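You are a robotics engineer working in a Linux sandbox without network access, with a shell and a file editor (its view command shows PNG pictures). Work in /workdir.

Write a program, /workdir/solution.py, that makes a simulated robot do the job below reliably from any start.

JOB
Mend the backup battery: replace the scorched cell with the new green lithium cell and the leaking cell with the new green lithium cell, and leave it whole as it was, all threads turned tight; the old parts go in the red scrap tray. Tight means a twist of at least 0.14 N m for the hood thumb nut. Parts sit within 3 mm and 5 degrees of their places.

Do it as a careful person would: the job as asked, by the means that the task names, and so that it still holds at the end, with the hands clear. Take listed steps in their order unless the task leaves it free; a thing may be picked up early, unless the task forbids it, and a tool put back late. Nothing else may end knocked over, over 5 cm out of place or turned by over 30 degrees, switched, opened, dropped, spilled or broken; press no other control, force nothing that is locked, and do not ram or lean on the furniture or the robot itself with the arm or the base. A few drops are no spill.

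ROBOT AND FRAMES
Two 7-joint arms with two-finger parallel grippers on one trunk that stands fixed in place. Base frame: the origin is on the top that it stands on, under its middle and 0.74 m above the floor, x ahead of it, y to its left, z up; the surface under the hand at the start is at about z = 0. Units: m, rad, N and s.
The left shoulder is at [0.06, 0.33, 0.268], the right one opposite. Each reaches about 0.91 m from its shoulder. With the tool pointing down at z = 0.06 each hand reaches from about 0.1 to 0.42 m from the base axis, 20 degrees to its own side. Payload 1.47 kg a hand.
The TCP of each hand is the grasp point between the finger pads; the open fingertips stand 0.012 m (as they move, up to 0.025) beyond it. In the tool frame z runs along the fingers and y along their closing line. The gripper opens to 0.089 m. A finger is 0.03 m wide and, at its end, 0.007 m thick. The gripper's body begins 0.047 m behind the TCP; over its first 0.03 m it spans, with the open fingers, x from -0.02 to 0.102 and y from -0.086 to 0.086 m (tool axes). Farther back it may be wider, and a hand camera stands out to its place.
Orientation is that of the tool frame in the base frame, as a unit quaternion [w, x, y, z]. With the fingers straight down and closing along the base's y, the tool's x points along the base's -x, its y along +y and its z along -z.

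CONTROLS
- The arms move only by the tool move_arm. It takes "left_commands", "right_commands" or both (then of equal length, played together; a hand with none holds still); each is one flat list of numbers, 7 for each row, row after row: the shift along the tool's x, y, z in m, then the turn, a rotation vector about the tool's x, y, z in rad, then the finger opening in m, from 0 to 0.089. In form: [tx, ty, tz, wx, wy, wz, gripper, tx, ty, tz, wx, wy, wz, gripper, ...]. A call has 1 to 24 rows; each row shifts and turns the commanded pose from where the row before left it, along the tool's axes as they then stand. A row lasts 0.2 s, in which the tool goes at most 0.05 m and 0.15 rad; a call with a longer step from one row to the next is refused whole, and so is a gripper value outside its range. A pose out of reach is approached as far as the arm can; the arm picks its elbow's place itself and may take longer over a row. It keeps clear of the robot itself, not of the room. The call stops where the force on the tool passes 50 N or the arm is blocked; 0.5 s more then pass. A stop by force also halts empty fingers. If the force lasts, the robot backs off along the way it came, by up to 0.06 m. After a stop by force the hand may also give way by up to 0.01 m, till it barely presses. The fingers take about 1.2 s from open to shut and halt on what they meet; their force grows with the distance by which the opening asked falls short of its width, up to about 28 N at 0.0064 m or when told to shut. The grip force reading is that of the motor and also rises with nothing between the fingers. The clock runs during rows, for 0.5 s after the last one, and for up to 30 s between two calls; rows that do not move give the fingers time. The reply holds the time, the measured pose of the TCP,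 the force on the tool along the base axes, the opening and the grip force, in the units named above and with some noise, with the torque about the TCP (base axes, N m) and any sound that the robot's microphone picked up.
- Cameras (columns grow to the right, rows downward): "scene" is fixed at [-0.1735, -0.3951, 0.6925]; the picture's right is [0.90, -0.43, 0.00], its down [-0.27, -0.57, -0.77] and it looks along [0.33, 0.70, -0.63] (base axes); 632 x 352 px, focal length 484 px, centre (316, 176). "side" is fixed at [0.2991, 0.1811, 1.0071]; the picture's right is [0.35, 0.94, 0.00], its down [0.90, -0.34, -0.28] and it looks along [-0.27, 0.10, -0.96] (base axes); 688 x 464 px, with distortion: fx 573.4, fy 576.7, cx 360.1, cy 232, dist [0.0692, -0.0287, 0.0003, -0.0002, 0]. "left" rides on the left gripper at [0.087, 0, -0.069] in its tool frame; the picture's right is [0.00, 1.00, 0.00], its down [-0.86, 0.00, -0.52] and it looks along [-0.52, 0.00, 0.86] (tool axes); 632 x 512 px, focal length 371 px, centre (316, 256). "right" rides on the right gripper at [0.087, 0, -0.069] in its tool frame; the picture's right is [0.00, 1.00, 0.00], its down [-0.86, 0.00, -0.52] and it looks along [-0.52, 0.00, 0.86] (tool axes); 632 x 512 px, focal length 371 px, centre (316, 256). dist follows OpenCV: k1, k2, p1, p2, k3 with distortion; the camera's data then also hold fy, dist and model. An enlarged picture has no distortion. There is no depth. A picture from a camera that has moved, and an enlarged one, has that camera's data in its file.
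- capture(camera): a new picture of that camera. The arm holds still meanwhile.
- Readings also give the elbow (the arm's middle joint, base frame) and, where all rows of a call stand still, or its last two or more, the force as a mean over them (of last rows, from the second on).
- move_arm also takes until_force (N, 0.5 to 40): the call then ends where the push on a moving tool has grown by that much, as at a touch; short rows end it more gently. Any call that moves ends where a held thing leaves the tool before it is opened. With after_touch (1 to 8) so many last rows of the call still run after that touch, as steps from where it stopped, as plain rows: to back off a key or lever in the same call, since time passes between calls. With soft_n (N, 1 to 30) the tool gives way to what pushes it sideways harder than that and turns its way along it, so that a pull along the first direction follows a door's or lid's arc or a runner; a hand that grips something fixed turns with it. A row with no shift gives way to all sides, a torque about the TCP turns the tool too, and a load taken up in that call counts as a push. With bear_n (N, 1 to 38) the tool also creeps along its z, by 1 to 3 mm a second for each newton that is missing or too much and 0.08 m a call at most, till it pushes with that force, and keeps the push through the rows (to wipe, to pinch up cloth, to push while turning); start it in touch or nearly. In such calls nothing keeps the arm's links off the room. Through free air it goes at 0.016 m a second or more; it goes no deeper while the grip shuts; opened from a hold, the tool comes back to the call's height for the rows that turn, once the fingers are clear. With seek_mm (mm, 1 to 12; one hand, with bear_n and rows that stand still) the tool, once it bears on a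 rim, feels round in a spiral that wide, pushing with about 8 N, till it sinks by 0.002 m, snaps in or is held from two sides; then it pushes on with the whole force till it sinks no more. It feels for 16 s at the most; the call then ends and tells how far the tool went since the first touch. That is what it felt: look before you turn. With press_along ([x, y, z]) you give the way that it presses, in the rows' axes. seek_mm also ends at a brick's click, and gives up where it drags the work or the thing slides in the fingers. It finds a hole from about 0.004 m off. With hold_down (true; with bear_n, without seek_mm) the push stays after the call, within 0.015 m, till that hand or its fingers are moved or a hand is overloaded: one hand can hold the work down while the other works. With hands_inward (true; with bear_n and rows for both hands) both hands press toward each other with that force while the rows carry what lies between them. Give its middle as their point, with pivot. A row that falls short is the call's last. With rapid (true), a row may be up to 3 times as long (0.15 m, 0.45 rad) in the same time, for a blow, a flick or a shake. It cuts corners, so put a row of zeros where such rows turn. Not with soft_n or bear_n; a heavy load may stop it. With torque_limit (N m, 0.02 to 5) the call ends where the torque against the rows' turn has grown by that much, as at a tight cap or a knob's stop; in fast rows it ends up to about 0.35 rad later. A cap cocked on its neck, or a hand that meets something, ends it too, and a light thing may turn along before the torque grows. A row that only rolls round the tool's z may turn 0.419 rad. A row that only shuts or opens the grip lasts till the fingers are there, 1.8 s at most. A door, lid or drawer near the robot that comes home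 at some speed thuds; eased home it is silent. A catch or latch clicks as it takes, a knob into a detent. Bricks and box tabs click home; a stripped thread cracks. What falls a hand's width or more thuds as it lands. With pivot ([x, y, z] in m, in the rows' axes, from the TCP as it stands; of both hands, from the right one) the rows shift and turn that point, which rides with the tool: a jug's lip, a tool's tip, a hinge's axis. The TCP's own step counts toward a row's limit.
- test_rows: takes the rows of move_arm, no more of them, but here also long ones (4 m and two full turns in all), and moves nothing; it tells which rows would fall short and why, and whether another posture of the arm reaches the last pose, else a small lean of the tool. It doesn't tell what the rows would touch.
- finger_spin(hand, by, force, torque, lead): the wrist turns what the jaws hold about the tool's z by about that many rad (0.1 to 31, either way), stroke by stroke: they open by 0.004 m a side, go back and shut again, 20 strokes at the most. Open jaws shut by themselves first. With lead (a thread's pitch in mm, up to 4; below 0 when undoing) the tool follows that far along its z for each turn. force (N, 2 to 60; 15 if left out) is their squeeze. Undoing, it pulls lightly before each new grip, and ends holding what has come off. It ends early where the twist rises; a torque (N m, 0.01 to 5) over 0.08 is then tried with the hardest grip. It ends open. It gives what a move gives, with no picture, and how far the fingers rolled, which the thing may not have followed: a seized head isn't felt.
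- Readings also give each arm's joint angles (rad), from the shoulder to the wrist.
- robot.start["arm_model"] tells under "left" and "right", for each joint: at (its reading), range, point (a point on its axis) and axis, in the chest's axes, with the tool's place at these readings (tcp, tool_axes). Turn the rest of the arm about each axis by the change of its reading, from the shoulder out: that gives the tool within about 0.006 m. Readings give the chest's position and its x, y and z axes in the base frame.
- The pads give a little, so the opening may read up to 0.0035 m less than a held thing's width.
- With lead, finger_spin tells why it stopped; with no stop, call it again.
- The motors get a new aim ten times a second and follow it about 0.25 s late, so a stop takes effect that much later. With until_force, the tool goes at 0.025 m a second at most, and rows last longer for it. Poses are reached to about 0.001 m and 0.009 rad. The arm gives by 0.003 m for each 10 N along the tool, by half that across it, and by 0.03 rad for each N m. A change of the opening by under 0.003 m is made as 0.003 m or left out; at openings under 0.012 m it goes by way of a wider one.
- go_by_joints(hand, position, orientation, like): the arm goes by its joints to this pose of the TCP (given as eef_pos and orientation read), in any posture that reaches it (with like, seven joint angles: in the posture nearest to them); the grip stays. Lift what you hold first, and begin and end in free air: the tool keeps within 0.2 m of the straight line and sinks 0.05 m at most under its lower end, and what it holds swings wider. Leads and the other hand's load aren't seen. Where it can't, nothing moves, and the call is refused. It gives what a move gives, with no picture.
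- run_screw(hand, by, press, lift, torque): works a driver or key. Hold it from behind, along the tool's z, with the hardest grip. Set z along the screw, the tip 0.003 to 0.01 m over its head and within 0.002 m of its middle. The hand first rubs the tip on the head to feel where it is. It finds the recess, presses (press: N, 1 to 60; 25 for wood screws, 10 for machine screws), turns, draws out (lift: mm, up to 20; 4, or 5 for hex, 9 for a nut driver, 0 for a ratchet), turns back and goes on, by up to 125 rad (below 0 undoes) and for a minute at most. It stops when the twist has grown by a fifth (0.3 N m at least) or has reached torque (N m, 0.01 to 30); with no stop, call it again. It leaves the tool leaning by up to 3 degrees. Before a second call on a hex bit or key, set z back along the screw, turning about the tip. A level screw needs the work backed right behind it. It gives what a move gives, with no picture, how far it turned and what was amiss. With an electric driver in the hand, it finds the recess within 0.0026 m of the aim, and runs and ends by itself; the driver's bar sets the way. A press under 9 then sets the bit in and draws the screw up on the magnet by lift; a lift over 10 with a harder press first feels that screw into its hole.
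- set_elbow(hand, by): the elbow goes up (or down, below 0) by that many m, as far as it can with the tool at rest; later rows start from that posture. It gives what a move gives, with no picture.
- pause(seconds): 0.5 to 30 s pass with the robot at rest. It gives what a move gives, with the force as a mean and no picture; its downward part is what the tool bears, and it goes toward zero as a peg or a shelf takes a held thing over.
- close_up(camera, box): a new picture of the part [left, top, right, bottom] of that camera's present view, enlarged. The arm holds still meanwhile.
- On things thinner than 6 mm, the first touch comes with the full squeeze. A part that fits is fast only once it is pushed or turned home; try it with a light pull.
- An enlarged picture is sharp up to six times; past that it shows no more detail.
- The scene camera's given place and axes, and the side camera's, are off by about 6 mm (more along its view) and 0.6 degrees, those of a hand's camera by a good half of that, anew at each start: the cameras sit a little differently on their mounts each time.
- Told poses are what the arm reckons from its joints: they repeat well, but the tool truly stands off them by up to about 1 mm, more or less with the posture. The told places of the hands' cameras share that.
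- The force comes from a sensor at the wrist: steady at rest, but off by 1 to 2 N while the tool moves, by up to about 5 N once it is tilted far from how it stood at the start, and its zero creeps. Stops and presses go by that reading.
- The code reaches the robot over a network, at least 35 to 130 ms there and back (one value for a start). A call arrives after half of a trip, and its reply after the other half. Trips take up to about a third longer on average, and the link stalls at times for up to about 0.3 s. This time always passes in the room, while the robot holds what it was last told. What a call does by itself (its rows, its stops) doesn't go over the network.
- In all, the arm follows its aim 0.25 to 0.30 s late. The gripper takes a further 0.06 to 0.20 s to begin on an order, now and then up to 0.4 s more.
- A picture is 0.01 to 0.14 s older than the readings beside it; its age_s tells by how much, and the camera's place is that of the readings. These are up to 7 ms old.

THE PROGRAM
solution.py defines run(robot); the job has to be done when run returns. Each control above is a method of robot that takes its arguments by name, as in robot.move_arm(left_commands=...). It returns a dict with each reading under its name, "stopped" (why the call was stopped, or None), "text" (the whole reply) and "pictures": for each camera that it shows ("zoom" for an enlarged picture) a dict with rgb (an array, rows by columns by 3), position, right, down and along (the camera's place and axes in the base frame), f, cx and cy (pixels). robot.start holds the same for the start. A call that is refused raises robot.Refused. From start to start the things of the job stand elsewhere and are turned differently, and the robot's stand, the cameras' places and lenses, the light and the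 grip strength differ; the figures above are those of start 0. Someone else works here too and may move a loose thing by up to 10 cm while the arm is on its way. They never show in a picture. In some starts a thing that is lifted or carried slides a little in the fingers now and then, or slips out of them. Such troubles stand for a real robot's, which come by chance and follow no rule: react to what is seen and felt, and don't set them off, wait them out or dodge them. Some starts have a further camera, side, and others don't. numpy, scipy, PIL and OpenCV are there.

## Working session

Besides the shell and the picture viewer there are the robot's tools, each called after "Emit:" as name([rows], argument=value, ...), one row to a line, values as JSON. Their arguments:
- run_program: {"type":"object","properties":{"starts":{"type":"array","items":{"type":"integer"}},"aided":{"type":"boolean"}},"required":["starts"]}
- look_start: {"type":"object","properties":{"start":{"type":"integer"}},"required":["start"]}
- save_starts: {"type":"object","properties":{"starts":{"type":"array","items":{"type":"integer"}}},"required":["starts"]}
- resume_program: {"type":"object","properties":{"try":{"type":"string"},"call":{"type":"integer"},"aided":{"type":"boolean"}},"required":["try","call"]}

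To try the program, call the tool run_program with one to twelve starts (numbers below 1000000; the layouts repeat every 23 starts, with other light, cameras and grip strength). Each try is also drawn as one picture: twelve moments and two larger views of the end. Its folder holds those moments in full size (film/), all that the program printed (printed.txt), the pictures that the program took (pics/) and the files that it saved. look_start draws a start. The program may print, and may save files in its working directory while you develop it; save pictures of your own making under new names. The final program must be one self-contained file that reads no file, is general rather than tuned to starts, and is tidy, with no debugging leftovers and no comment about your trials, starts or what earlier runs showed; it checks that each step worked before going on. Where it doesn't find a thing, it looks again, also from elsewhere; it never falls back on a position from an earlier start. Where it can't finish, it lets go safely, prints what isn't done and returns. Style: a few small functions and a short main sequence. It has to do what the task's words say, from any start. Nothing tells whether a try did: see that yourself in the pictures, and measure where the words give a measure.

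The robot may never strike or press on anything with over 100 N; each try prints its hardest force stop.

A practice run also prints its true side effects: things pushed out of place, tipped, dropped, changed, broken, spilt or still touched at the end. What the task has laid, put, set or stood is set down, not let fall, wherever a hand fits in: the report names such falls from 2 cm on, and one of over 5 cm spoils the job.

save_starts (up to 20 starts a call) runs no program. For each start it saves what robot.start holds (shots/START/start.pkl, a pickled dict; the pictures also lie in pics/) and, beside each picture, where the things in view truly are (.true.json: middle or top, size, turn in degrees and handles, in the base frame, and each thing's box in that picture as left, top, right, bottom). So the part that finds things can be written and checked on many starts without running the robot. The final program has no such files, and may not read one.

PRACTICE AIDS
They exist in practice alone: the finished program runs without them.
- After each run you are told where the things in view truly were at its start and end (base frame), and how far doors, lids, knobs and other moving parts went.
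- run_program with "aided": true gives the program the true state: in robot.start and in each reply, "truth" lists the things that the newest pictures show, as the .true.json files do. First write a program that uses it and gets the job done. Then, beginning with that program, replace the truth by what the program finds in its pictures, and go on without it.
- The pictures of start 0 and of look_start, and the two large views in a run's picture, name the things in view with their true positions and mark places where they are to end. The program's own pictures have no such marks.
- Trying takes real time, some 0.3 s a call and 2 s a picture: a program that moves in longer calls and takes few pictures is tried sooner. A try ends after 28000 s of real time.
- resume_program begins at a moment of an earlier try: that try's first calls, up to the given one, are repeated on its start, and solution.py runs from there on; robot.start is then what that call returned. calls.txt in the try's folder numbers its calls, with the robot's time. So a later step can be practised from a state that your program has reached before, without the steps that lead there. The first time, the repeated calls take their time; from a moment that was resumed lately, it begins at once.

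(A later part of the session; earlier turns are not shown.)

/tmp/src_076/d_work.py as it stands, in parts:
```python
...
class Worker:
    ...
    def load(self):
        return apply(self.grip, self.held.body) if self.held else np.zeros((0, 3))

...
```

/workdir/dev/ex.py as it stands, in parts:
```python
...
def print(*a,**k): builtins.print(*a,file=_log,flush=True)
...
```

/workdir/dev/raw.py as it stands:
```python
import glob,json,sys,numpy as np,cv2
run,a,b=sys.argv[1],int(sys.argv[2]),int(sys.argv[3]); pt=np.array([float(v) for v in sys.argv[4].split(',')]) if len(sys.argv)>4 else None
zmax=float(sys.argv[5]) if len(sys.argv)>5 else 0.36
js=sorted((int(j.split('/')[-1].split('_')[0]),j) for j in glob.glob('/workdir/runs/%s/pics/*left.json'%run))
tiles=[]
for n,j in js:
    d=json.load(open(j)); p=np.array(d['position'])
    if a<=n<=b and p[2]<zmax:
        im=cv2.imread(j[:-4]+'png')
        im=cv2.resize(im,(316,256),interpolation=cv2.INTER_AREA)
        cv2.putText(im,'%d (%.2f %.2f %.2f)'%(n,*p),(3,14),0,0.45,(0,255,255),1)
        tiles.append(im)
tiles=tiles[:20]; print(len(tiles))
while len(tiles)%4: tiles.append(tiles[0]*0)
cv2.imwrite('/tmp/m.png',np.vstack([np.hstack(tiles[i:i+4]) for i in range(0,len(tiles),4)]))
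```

Emit:
run_program(starts=[184,186,170,172,175,199,201,205])

```text
start 184: the program ran to its end; ended at 1267 s after 1112 calls; force stops 0; side effects: none; picture: runs/076_start184/film.png
truly, at the start (base frame, m): backup battery base middle [0.161, 0.168, 0.054], turned -100.0 degrees; green lithium cell middle [0.207, 0.379, 0.033], turned 14.0 degrees; green lithium cell middle [0.131, 0.492, 0.033], turned -34.0 degrees; red contact board middle [0.161, 0.168, 0.083], turned -100.0 degrees; grey battery hood middle [0.161, 0.168, 0.082], turned -100.0 degrees; hood thumb nut middle [0.174, 0.241, 0.1], turned -100.0 degrees; hood thumb nut middle [0.148, 0.095, 0.1], turned -100.0 degrees; red scrap tray top [0.232, -0.02, 0.004], turned 86.0 degrees; battery leaflet middle [0.431, 0.217, 0.133], turned -90.0 degrees; teal t-shirt middle [0.479, -0.183, 0.035], its own corners (two of the hem, then the upper outer ends) [[0.56, -0.187, 0.002], [0.484, -0.206, 0.001], [0.463, -0.084, 0.001], [0.54, -0.256, 0.003]], the middle of its top edge [0.387, -0.13, 0.002], 17% lying open; red scrap tray middle [0.232, -0.02, 0.014], turned -94.0 degrees; blue cloth middle [0.43, 0.525, 0.022], its own corners [[0.35, 0.565, 0.009], [0.375, 0.535, 0.001], [0.477, 0.428, 0.001], [0.423, 0.607, 0.006]], 21% lying open; new cell holder middle [0.225, 0.473, 0.01], turned -83.0 degrees; six pole terminal middle [0.188, 0.302, 0.011], turned -92.0 degrees; relay box middle [0.228, -0.198, 0.013], turned -90.0 degrees
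truly, at the end (base frame, m): backup battery base middle [0.16, 0.169, 0.054], turned -100.0 degrees; green lithium cell middle [0.163, 0.184, 0.043], turned -112.0 degrees; green lithium cell middle [0.153, 0.124, 0.043], turned 160.0 degrees; red contact board middle [0.16, 0.168, 0.083], turned -100.0 degrees; grey battery hood middle [0.16, 0.168, 0.082], turned -101.0 degrees; hood thumb nut middle [0.173, 0.241, 0.1], turned 36.0 degrees; hood thumb nut middle [0.147, 0.096, 0.1], turned 54.0 degrees; scorched cell middle [0.233, -0.001, 0.037], turned -90.0 degrees; leaking cell middle [0.257, -0.022, 0.037], turned -60.0 degrees; red scrap tray top [0.232, -0.02, 0.004], turned 86.0 degrees; folded teal t-shirt middle [0.293, -0.411, 0.031], turned -89.0 degrees; folded teal t-shirt middle [0.301, -0.406, 0.01], turned -91.0 degrees; six pole terminal middle [0.188, 0.302, 0.011], turned -92.0 degrees; battery leaflet middle [0.431, 0.217, 0.133], turned -90.0 degrees; red scrap tray middle [0.232, -0.02, 0.014], turned -94.0 degrees; relay box middle [0.228, -0.198, 0.013], turned -90.0 degrees
The battery is mended.

start 186: the program ran to its end; ended at 1498 s after 1269 calls; force stops 0; side effects: none; picture: runs/076_start186/film.png
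truly, at the start (base frame, m): backup battery base middle [0.13, 0.164, 0.054], turned -124.0 degrees; green lithium cell middle [0.235, 0.429, 0.033], turned 74.0 degrees; green lithium cell middle [0.25, 0.497, 0.033], turned 134.0 degrees; grey battery hood middle [0.13, 0.164, 0.082], turned -124.0 degrees; hood thumb nut middle [0.172, 0.225, 0.1], turned -124.0 degrees; hood thumb nut middle [0.089, 0.103, 0.1], turned -124.0 degrees; red scrap tray top [0.193, -0.03, 0.004], turned 100.0 degrees; blue cloth middle [0.43, 0.525, 0.022], its own corners [[0.35, 0.565, 0.009], [0.375, 0.535, 0.001], [0.477, 0.426, 0.001], [0.423, 0.607, 0.006]], 21% lying open; battery leaflet middle [0.429, 0.158, 0.133], turned -97.0 degrees; teal t-shirt middle [0.479, -0.183, 0.035], its own corners (two of the hem, then the upper outer ends) [[0.56, -0.187, 0.002], [0.484, -0.206, 0.001], [0.463, -0.084, 0.001], [0.54, -0.256, 0.003]], the middle of its top edge [0.387, -0.13, 0.002], 17% lying open; red scrap tray middle [0.193, -0.03, 0.014], turned -80.0 degrees; new cell holder middle [0.166, 0.405, 0.01], turned -68.0 degrees; six pole terminal middle [0.188, 0.302, 0.011], turned -92.0 degrees
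truly, at the end (base frame, m): backup battery base middle [0.128, 0.165, 0.054], turned -125.0 degrees; green lithium cell middle [0.137, 0.177, 0.043], turned 101.0 degrees; green lithium cell middle [0.102, 0.128, 0.043], turned -26.0 degrees; grey battery hood middle [0.129, 0.165, 0.082], turned -125.0 degrees; hood thumb nut middle [0.17, 0.226, 0.1], turned 24.0 degrees; hood thumb nut middle [0.086, 0.104, 0.1], turned -20.0 degrees; scorched cell middle [0.189, -0.012, 0.037], turned 90.0 degrees; leaking cell middle [0.197, -0.05, 0.037], turned -90.0 degrees; red scrap tray top [0.193, -0.03, 0.004], turned 100.0 degrees; folded teal t-shirt middle [0.293, -0.411, 0.031], turned -89.0 degrees; folded teal t-shirt middle [0.301, -0.406, 0.01], turned -91.0 degrees; six pole terminal middle [0.188, 0.302, 0.011], turned -92.0 degrees; battery leaflet middle [0.429, 0.158, 0.133], turned -97.0 degrees; red scrap tray middle [0.193, -0.03, 0.014], turned -80.0 degrees; new cell holder middle [0.166, 0.405, 0.01], turned -68.0 degrees; purple gel jar middle [0.048, -0.098, 0.023], turned -11.0 degrees
mount nut: the nut is not between the fingers
mount nut: the arm stopped: out of reach
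The battery is mended.

start 170: the program ran to its end; ended at 1114 s after 1087 calls; force stops 0; side effects: none; picture: runs/076_start170/film.png
truly, at the start (base frame, m): backup battery base middle [0.083, 0.149, 0.054], turned -106.0 degrees; green lithium cell middle [0.095, 0.193, 0.043], turned -106.0 degrees; green lithium cell middle [0.235, 0.35, 0.033], turned 143.0 degrees; green lithium cell middle [0.079, 0.135, 0.043], turned -106.0 degrees; green lithium cell middle [0.189, 0.41, 0.039], turned -130.0 degrees; red contact board middle [0.083, 0.149, 0.083], turned -106.0 degrees; grey battery hood middle [0.083, 0.149, 0.082], turned -106.0 degrees; hood thumb nut middle [0.103, 0.221, 0.1], turned -106.0 degrees; hood thumb nut middle [0.063, 0.078, 0.1], turned -106.0 degrees; scorched cell middle [0.087, 0.164, 0.043], turned -106.0 degrees; leaking cell middle [0.071, 0.106, 0.043], turned -106.0 degrees; red scrap tray top [0.268, -0.038, 0.004], turned 68.0 degrees; battery leaflet middle [0.5, 0.107, 0.133], turned -94.0 degrees; blue cloth middle [0.43, 0.475, 0.022], its own corners [[0.35, 0.515, 0.009], [0.375, 0.485, 0.001], [0.477, 0.376, 0.001], [0.423, 0.557, 0.006]], 21% lying open; red scrap tray middle [0.268, -0.038, 0.014], turned -112.0 degrees; new cell holder middle [0.167, 0.4, 0.01], turned -81.0 degrees
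truly, at the end (base frame, m): backup battery base middle [0.084, 0.15, 0.054], turned -106.0 degrees; green lithium cell middle [0.097, 0.193, 0.043], turned -106.0 degrees; green lithium cell middle [0.089, 0.165, 0.043], turned 30.0 degrees; green lithium cell middle [0.08, 0.136, 0.043], turned -106.0 degrees; green lithium cell middle [0.072, 0.107, 0.043], turned 93.0 degrees; red contact board middle [0.084, 0.15, 0.083], turned -106.0 degrees; grey battery hood middle [0.085, 0.15, 0.082], turned -106.0 degrees; hood thumb nut middle [0.104, 0.221, 0.1], turned 30.0 degrees; hood thumb nut middle [0.064, 0.079, 0.1], turned -9.0 degrees; scorched cell middle [0.245, -0.029, 0.037], turned -90.0 degrees; leaking cell middle [0.261, -0.057, 0.037], turned -60.0 degrees; red scrap tray top [0.268, -0.038, 0.004], turned 68.0 degrees; folded teal t-shirt middle [0.293, -0.461, 0.031], turned -89.0 degrees; folded teal t-shirt middle [0.301, -0.456, 0.01], turned -91.0 degrees; six pole terminal middle [0.188, 0.252, 0.011], turned -92.0 degrees; relay box middle [0.228, -0.248, 0.013], turned -90.0 degrees
The battery is mended.

start 172: the program ran to its end; ended at 1159 s after 974 calls; force stops 0; side effects: none; picture: runs/076_start172/film.png
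truly, at the start (base frame, m): backup battery base middle [0.191, 0.165, 0.054], turned -95.0 degrees; green lithium cell middle [0.195, 0.21, 0.043], turned -95.0 degrees; green lithium cell middle [0.182, 0.496, 0.033], turned -46.0 degrees; green lithium cell middle [0.206, 0.443, 0.039], turned -56.0 degrees; red contact board middle [0.191, 0.165, 0.083], turned -95.0 degrees; grey battery hood middle [0.191, 0.165, 0.082], turned -95.0 degrees; hood thumb nut middle [0.198, 0.239, 0.1], turned -95.0 degrees; hood thumb nut middle [0.184, 0.092, 0.1], turned -95.0 degrees; red scrap tray top [0.196, -0.011, 0.004], turned 77.0 degrees; battery leaflet middle [0.472, 0.161, 0.133], turned -104.0 degrees; blue cloth middle [0.431, 0.525, 0.022], its own corners [[0.35, 0.564, 0.009], [0.375, 0.534, 0.001], [0.477, 0.426, 0.001], [0.423, 0.607, 0.006]], 21% lying open; new cell holder middle [0.21, 0.395, 0.01], turned -72.0 degrees; red scrap tray middle [0.196, -0.011, 0.014], turned -103.0 degrees; six pole terminal middle [0.188, 0.302, 0.011], turned -92.0 degrees; teal t-shirt middle [0.479, -0.183, 0.035], its own corners (two of the hem, then the upper outer ends) [[0.56, -0.188, 0.002], [0.484, -0.206, 0.001], [0.463, -0.085, 0.001], [0.54, -0.256, 0.003]], the middle of its top edge [0.387, -0.131, 0.002], 17% lying open
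truly, at the end (base frame, m): backup battery base middle [0.191, 0.166, 0.054], turned -95.0 degrees; green lithium cell middle [0.195, 0.21, 0.043], turned -95.0 degrees; green lithium cell middle [0.187, 0.121, 0.043], turned 165.0 degrees; green lithium cell middle [0.192, 0.181, 0.043], turned 167.0 degrees; red contact board middle [0.191, 0.165, 0.083], turned -95.0 degrees; grey battery hood middle [0.191, 0.165, 0.082], turned -95.0 degrees; hood thumb nut middle [0.197, 0.239, 0.1], turned 68.0 degrees; hood thumb nut middle [0.184, 0.092, 0.1], turned 55.0 degrees; scorched cell middle [0.201, 0.008, 0.037], turned -90.0 degrees; leaking cell middle [0.219, -0.016, 0.037], turned -60.0 degrees; red scrap tray top [0.196, -0.011, 0.004], turned 77.0 degrees; folded teal t-shirt middle [0.293, -0.411, 0.031], turned -89.0 degrees; folded teal t-shirt middle [0.301, -0.406, 0.01], turned -91.0 degrees; six pole terminal middle [0.188, 0.302, 0.011], turned -92.0 degrees; battery leaflet middle [0.472, 0.161, 0.133], turned -104.0 degrees; red scrap tray middle [0.196, -0.011, 0.014], turned -103.0 degrees
The battery is mended.

start 175: the program ran to its end; ended at 1325 s after 1258 calls; force stops 0; side effects: none; picture: runs/076_start175/film.png
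truly, at the start (base frame, m): backup battery base middle [0.222, 0.178, 0.054], turned -64.0 degrees; green lithium cell middle [0.202, 0.219, 0.043], turned -64.0 degrees; green lithium cell middle [0.153, 0.416, 0.039], turned 163.0 degrees; green lithium cell middle [0.229, 0.165, 0.043], turned -64.0 degrees; green lithium cell middle [0.238, 0.422, 0.033], turned -40.0 degrees; red contact board middle [0.222, 0.178, 0.083], turned -64.0 degrees; grey battery hood middle [0.222, 0.178, 0.082], turned -64.0 degrees; hood thumb nut middle [0.189, 0.245, 0.1], turned -64.0 degrees; hood thumb nut middle [0.255, 0.112, 0.1], turned -64.0 degrees; scorched cell middle [0.215, 0.192, 0.043], turned -64.0 degrees; leaking cell middle [0.242, 0.138, 0.043], turned -64.0 degrees; red scrap tray top [0.21, -0.031, 0.004], turned 68.0 degrees; blue cloth middle [0.43, 0.525, 0.022], its own corners [[0.35, 0.565, 0.009], [0.375, 0.535, 0.001], [0.477, 0.426, 0.001], [0.423, 0.607, 0.006]], 21% lying open; battery leaflet middle [0.467, 0.191, 0.133], turned -90.0 degrees; teal t-shirt middle [0.479, -0.183, 0.035], its own corners (two of the hem, then the upper outer ends) [[0.56, -0.187, 0.002], [0.484, -0.206, 0.001], [0.463, -0.084, 0.001], [0.54, -0.256, 0.003]], the middle of its top edge [0.387, -0.13, 0.002], 17% lying open; new cell holder middle [0.177, 0.408, 0.01], turned -85.0 degrees
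truly, at the end (base frame, m): backup battery base middle [0.223, 0.178, 0.054], turned -64.0 degrees; green lithium cell middle [0.203, 0.218, 0.043], turned -64.0 degrees; green lithium cell middle [0.23, 0.165, 0.043], turned -64.0 degrees; green lithium cell middle [0.216, 0.191, 0.043], turned -138.0 degrees; red contact board middle [0.223, 0.178, 0.083], turned -64.0 degrees; grey battery hood middle [0.223, 0.178, 0.082], turned -64.0 degrees; hood thumb nut middle [0.19, 0.245, 0.1], turned 84.0 degrees; hood thumb nut middle [0.256, 0.112, 0.1], turned 83.0 degrees; scorched cell middle [0.187, -0.022, 0.037], turned -90.0 degrees; leaking cell middle [0.202, -0.049, 0.037], turned -60.0 degrees; red scrap tray top [0.21, -0.031, 0.004], turned 68.0 degrees; folded teal t-shirt middle [0.293, -0.411, 0.031], turned -89.0 degrees; folded teal t-shirt middle [0.301, -0.406, 0.01], turned -91.0 degrees; battery leaflet middle [0.467, 0.191, 0.133], turned -90.0 degrees; six pole terminal middle [0.188, 0.302, 0.011], turned -92.0 degrees; red scrap tray middle [0.21, -0.031, 0.014], turned -112.0 degrees
The battery is mended.

start 199: the program ran to its end; ended at 1259 s after 1066 calls; force stops 0; side effects: none; picture: runs/076_start199/film.png
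truly, at the start (base frame, m): backup battery base middle [0.281, 0.09, 0.054], turned -72.0 degrees; green lithium cell middle [0.267, 0.133, 0.043], turned -72.0 degrees; green lithium cell middle [0.15, 0.251, 0.009], turned -79.0 degrees; green lithium cell middle [0.286, 0.076, 0.043], turned -72.0 degrees; green lithium cell middle [0.25, 0.392, 0.009], turned 165.0 degrees; grey battery hood middle [0.281, 0.09, 0.082], turned -72.0 degrees; hood thumb nut middle [0.258, 0.161, 0.1], turned -72.0 degrees; hood thumb nut middle [0.304, 0.02, 0.1], turned -72.0 degrees; scorched cell middle [0.276, 0.104, 0.043], turned -72.0 degrees; leaking cell middle [0.295, 0.047, 0.043], turned -72.0 degrees; red scrap tray top [0.236, -0.091, 0.004], turned 87.0 degrees; battery leaflet middle [0.478, 0.089, 0.133], turned -95.0 degrees; blue cloth middle [0.431, 0.425, 0.022], its own corners [[0.35, 0.464, 0.009], [0.375, 0.434, 0.001], [0.477, 0.326, 0.001], [0.423, 0.507, 0.006]], 21% lying open; red scrap tray middle [0.236, -0.091, 0.014], turned -93.0 degrees; teal t-shirt middle [0.479, -0.283, 0.035], its own corners (two of the hem, then the upper outer ends) [[0.56, -0.288, 0.002], [0.484, -0.306, 0.001], [0.463, -0.185, 0.001], [0.54, -0.356, 0.003]], the middle of its top edge [0.387, -0.231, 0.002], 17% lying open; new cell holder middle [0.216, 0.309, 0.01], turned -96.0 degrees
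truly, at the end (base frame, m): backup battery base middle [0.28, 0.09, 0.054], turned -73.0 degrees; green lithium cell middle [0.268, 0.133, 0.043], turned -73.0 degrees; green lithium cell middle [0.293, 0.047, 0.043], turned -148.0 degrees; green lithium cell middle [0.285, 0.076, 0.043], turned -73.0 degrees; green lithium cell middle [0.276, 0.104, 0.043], turned 21.0 degrees; red contact board middle [0.281, 0.09, 0.083], turned -73.0 degrees; grey battery hood middle [0.281, 0.09, 0.082], turned -73.0 degrees; hood thumb nut middle [0.259, 0.161, 0.1], turned 80.0 degrees; hood thumb nut middle [0.302, 0.02, 0.1], turned 117.0 degrees; scorched cell middle [0.237, -0.071, 0.037], turned -90.0 degrees; leaking cell middle [0.261, -0.092, 0.037], turned -60.0 degrees; red scrap tray top [0.236, -0.091, 0.004], turned 87.0 degrees; six pole terminal middle [0.188, 0.202, 0.011], turned -92.0 degrees; folded teal t-shirt middle [0.293, -0.511, 0.031], turned -89.0 degrees; new cell holder middle [0.216, 0.309, 0.01], turned -96.0 degrees; folded teal t-shirt middle [0.301, -0.506, 0.01], turned -91.0 degrees
The battery is mended.

start 201: the program ran to its end; ended at 1464 s after 1168 calls; force stops 0; side effects: none; picture: runs/076_start201/film.png
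truly, at the start (base frame, m): backup battery base middle [0.288, 0.159, 0.054], turned -91.0 degrees; green lithium cell middle [0.289, 0.204, 0.043], turned -91.0 degrees; green lithium cell middle [0.192, 0.228, 0.009], turned 118.0 degrees; green lithium cell middle [0.288, 0.144, 0.043], turned -91.0 degrees; green lithium cell middle [0.241, 0.288, 0.009], turned 16.0 degrees; red contact board middle [0.288, 0.159, 0.083], turned -91.0 degrees; grey battery hood middle [0.288, 0.159, 0.082], turned -91.0 degrees; hood thumb nut middle [0.289, 0.233, 0.1], turned -91.0 degrees; hood thumb nut middle [0.287, 0.085, 0.1], turned -91.0 degrees; scorched cell middle [0.288, 0.174, 0.043], turned -91.0 degrees; leaking cell middle [0.287, 0.114, 0.043], turned -91.0 degrees; red scrap tray top [0.135, -0.041, 0.004], turned -176.0 degrees; battery leaflet middle [0.438, 0.059, 0.133], turned -90.0 degrees; blue cloth middle [0.43, 0.425, 0.022], its own corners [[0.35, 0.465, 0.009], [0.375, 0.435, 0.001], [0.477, 0.326, 0.001], [0.423, 0.507, 0.006]], 21% lying open; six pole terminal middle [0.192, 0.194, 0.011], turned -95.0 degrees; red scrap tray middle [0.135, -0.041, 0.014], turned 4.0 degrees
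truly, at the end (base frame, m): backup battery base middle [0.286, 0.157, 0.054], turned -91.0 degrees; green lithium cell middle [0.287, 0.202, 0.043], turned -91.0 degrees; green lithium cell middle [0.287, 0.172, 0.043], turned -136.0 degrees; green lithium cell middle [0.286, 0.142, 0.043], turned -91.0 degrees; green lithium cell middle [0.286, 0.112, 0.043], turned -129.0 degrees; red contact board middle [0.286, 0.157, 0.083], turned -91.0 degrees; grey battery hood middle [0.286, 0.156, 0.082], turned -91.0 degrees; hood thumb nut middle [0.287, 0.231, 0.1], turned -172.0 degrees; hood thumb nut middle [0.286, 0.083, 0.1], turned 142.0 degrees; scorched cell middle [0.131, -0.016, 0.037], turned -60.0 degrees; leaking cell middle [0.152, -0.04, 0.037], turned -50.0 degrees; red scrap tray top [0.135, -0.041, 0.004], turned -176.0 degrees; battery leaflet middle [0.438, 0.059, 0.133], turned -90.0 degrees; folded teal t-shirt middle [0.293, -0.511, 0.031], turned -89.0 degrees; six pole terminal middle [0.192, 0.194, 0.011], turned -95.0 degrees; folded teal t-shirt middle [0.302, -0.506, 0.01], turned -91.0 degrees
The battery is mended.

start 205: the program ran to its end; ended at 1173 s after 970 calls; force stops 0; side effects: none; picture: runs/076_start205/film.png
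truly, at the start (base frame, m): backup battery base middle [0.111, 0.162, 0.054], turned -81.0 degrees; green lithium cell middle [0.226, 0.397, 0.033], turned 171.0 degrees; green lithium cell middle [0.113, 0.147, 0.043], turned -81.0 degrees; green lithium cell middle [0.227, 0.279, 0.033], turned 66.0 degrees; red contact board middle [0.111, 0.162, 0.083], turned -81.0 degrees; grey battery hood middle [0.111, 0.162, 0.082], turned -81.0 degrees; hood thumb nut middle [0.1, 0.235, 0.1], turned -81.0 degrees; hood thumb nut middle [0.122, 0.089, 0.1], turned -81.0 degrees; scorched cell middle [0.109, 0.177, 0.043], turned -81.0 degrees; leaking cell middle [0.118, 0.118, 0.043], turned -81.0 degrees; red scrap tray top [0.221, -0.12, 0.004], turned 152.0 degrees; battery leaflet middle [0.448, 0.078, 0.133], turned -85.0 degrees; blue cloth middle [0.43, 0.425, 0.022], its own corners [[0.35, 0.465, 0.009], [0.375, 0.435, 0.001], [0.477, 0.326, 0.001], [0.423, 0.507, 0.006]], 21% lying open; teal t-shirt middle [0.479, -0.283, 0.035], its own corners (two of the hem, then the upper outer ends) [[0.56, -0.287, 0.002], [0.484, -0.306, 0.001], [0.463, -0.184, 0.001], [0.54, -0.356, 0.003]], the middle of its top edge [0.387, -0.23, 0.002], 17% lying open; new cell holder middle [0.158, 0.345, 0.01], turned -84.0 degrees; red scrap tray middle [0.221, -0.12, 0.014], turned -28.0 degrees
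truly, at the end (base frame, m): backup battery base middle [0.112, 0.162, 0.054], turned -81.0 degrees; green lithium cell middle [0.118, 0.117, 0.043], turned 65.0 degrees; green lithium cell middle [0.114, 0.148, 0.043], turned -81.0 degrees; green lithium cell middle [0.109, 0.177, 0.043], turned 7.0 degrees; red contact board middle [0.111, 0.163, 0.083], turned -81.0 degrees; grey battery hood middle [0.111, 0.162, 0.082], turned -81.0 degrees; hood thumb nut middle [0.1, 0.236, 0.1], turned 81.0 degrees; hood thumb nut middle [0.123, 0.089, 0.1], turned 75.0 degrees; scorched cell middle [0.234, -0.098, 0.037], turned -90.0 degrees; leaking cell middle [0.238, -0.129, 0.037], turned -90.0 degrees; red scrap tray top [0.221, -0.12, 0.004], turned 152.0 degrees; six pole terminal middle [0.188, 0.202, 0.011], turned -92.0 degrees; folded teal t-shirt middle [0.293, -0.511, 0.031], turned -89.0 degrees; folded teal t-shirt middle [0.302, -0.506, 0.01], turned -91.0 degrees; relay box middle [0.228, -0.298, 0.013], turned -90.0 degrees; new cell holder middle [0.158, 0.345, 0.01], turned -84.0 degrees
The battery is mended.
```

```bash
cd /workdir && cat dev/endpics.py; python3 dev/endpics.py 076_start184 076_start186 076_start170 076_start172 076_start175 076_start199 076_start201 076_start205
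```

```text
"""usage: endpics.py RUN...: the last hand picture that shows the tray best, and the last picture, for each run."""
import sys,glob,json,cv2,numpy as np
out=[]
for run in sys.argv[1:]:
    F=sorted(glob.glob(f'/workdir/runs/{run}/pics/*_left.png'),key=lambda f:int(f.split('/')[-1].split('_')[0]))
    pick=None
    for f in F[::-1]:
        im=cv2.imread(f); a=np.log(im.astype(np.float32)+6); red=((a[...,2]-a[...,1]>0.75)&(abs(a[...,1]-a[...,0])<0.5)).astype(np.uint8)
        red=cv2.morphologyEx(red,cv2.MORPH_CLOSE,np.ones((9,9))); d=cv2.distanceTransform(red,cv2.DIST_L2,3)
        n,l,st,c=cv2.connectedComponentsWithStats(red)
        if n>1:
            k=1+st[1:,4].argmax(); (cx,cy),(w,h),_=cv2.minAreaRect(np.argwhere(l==k)[:,::-1].astype(np.float32))
            if st[k,4]>7000 and max(w,h)<1.7*min(w,h) and st[k,0]>2 and st[k,1]>2 and st[k,0]+st[k,2]<630: pick=f; break
    for f in (pick or F[0],F[-1]):
        im=cv2.resize(cv2.imread(f),(380,308),interpolation=cv2.INTER_AREA); cv2.putText(im,run[4:]+' '+f.split('/')[-1][:-9],(4,16),0,0.55,(0,255,255),2); out.append(im)
while len(out)%4: out.append(out[0]*0)
cv2.imwrite('/tmp/m.png',np.vstack([np.hstack(out[i:i+4]) for i in range(0,len(out),4)]))
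```

View /tmp/m.png

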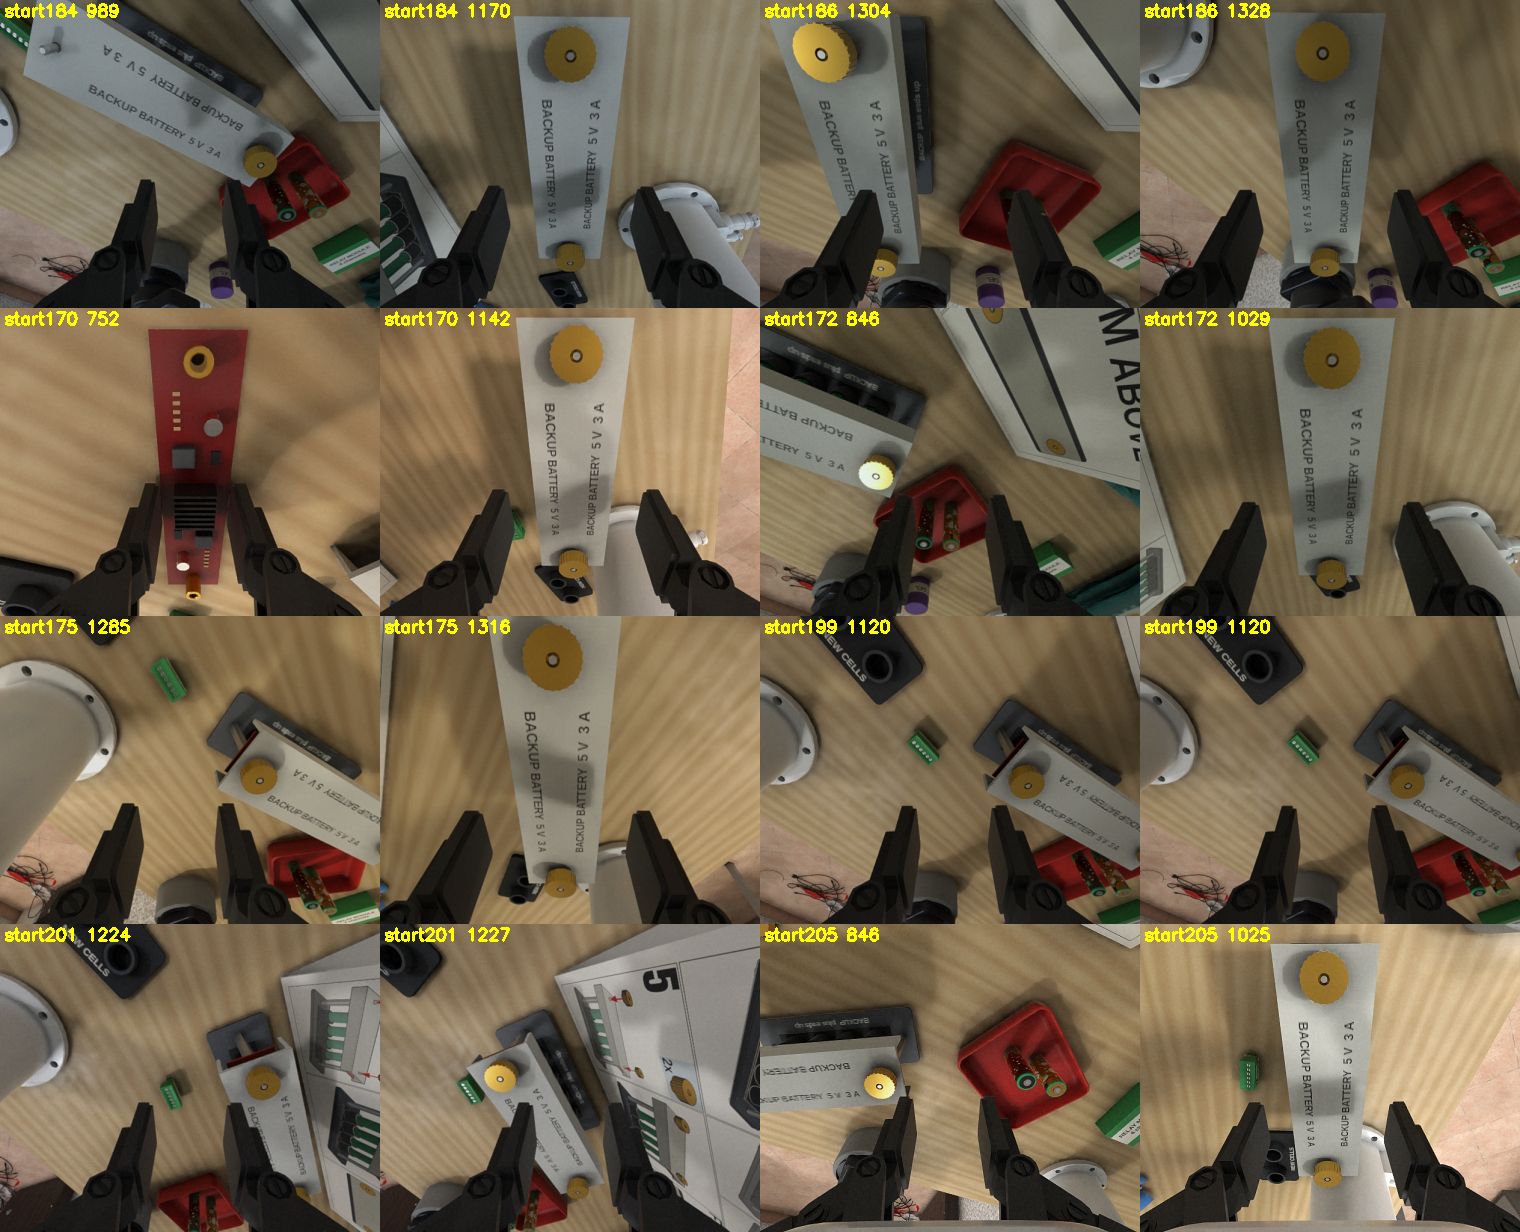

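```bash
cd /workdir && cat > dev/surveys.py <<'E'
"""usage: surveys.py RUN: picture numbers at which a survey begins (built runs)"""
import glob,json,sys
for run in sys.argv[1:]:
    js=sorted((int(j.split('/')[-1].split('_')[0]),json.load(open(j))['position'][2]) for j in glob.glob('/workdir/runs/%s/pics/*left.json'%run))
    print(run,[js[i][0] for i in range(1,len(js)-3) if js[i-1][1]<0.39 and all(z>0.39 for _,z in js[i:i+4])])
E
python3 dev/surveys.py 076_start186 073_start179 073_start182
```

```text
076_start186 [12, 747, 838, 1270]
073_start179 [1013, 1204]
073_start182 [648, 1077]
```

```bash
cd /workdir && python3 dev/raw.py 076_start186 730 838; awk '$1>=735 && $1<=782' runs/076_start186/calls.txt | awk '{printf "%s:%s:%s ",$1,$2,substr($4,1,4)}'
```

```text
5
735:924.6:test 736:924.7:test 737:924.9:test 738:924.9:test 739:925.0:test 740:925.1:test 741:925.2:test 742:925.4:test 743:925.5:test 744:925.6:test 745:925.7:test 746:925.8:test 747:925.9:test 748:927.5:move 749:927.6:test 750:932.5:move 751:932.6:capt 752:932.8:test 753:934.6:move 754:934.7:capt 755:934.8:test 756:936.8:move 757:936.9:capt 758:937.6:test 759:937.7:test 760:937.8:test 761:938.0:test 762:938.0:test 763:938.1:test 764:938.2:test 765:938.3:test 766:938.4:test 767:938.5:test 768:938.5:test 769:938.6:test 770:938.7:test 771:938.8:test 772:938.9:test 773:939.7:move 774:939.8:test 775:941.4:move 776:951.9:move 777:952.7:move 778:952.8:test 779:955.0:move 780:956.0:move 781:957.4:move 782:959.0:move 
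```

View /tmp/m.png

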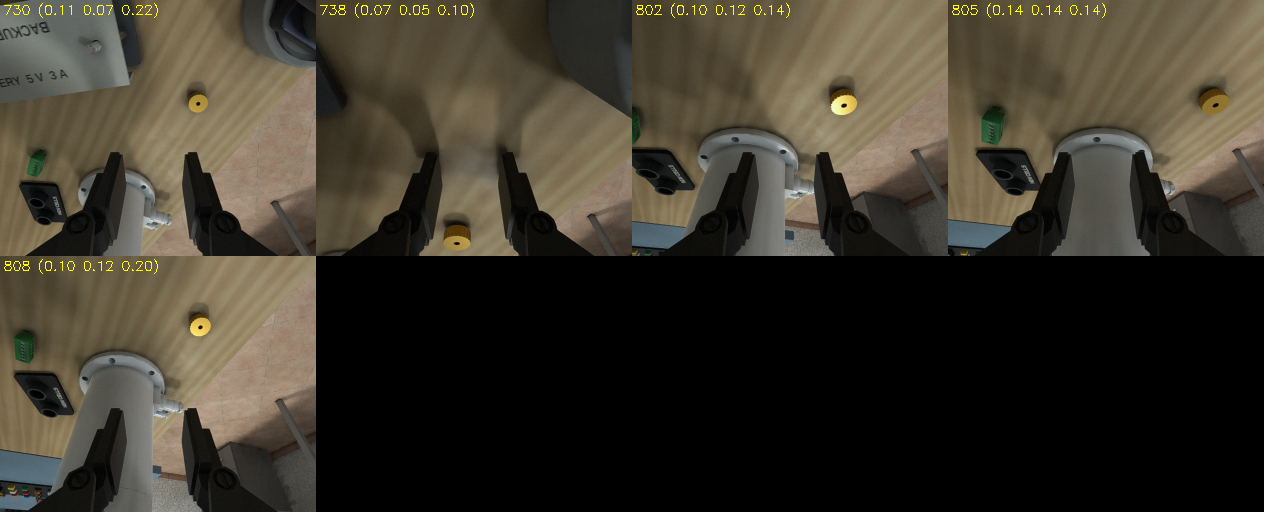

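```bash
cd /workdir && python3 dev/raw.py 073_start179 985 1100; cp /tmp/m.png /tmp/a.png; python3 dev/raw.py 073_start182 620 730; python3 -c "
import cv2,numpy as np
a,b=cv2.imread('/tmp/a.png'),cv2.imread('/tmp/m.png'); cv2.imwrite('/tmp/m.png',np.vstack([a[:512],b[:512]]))"
```

```text
15
12
```

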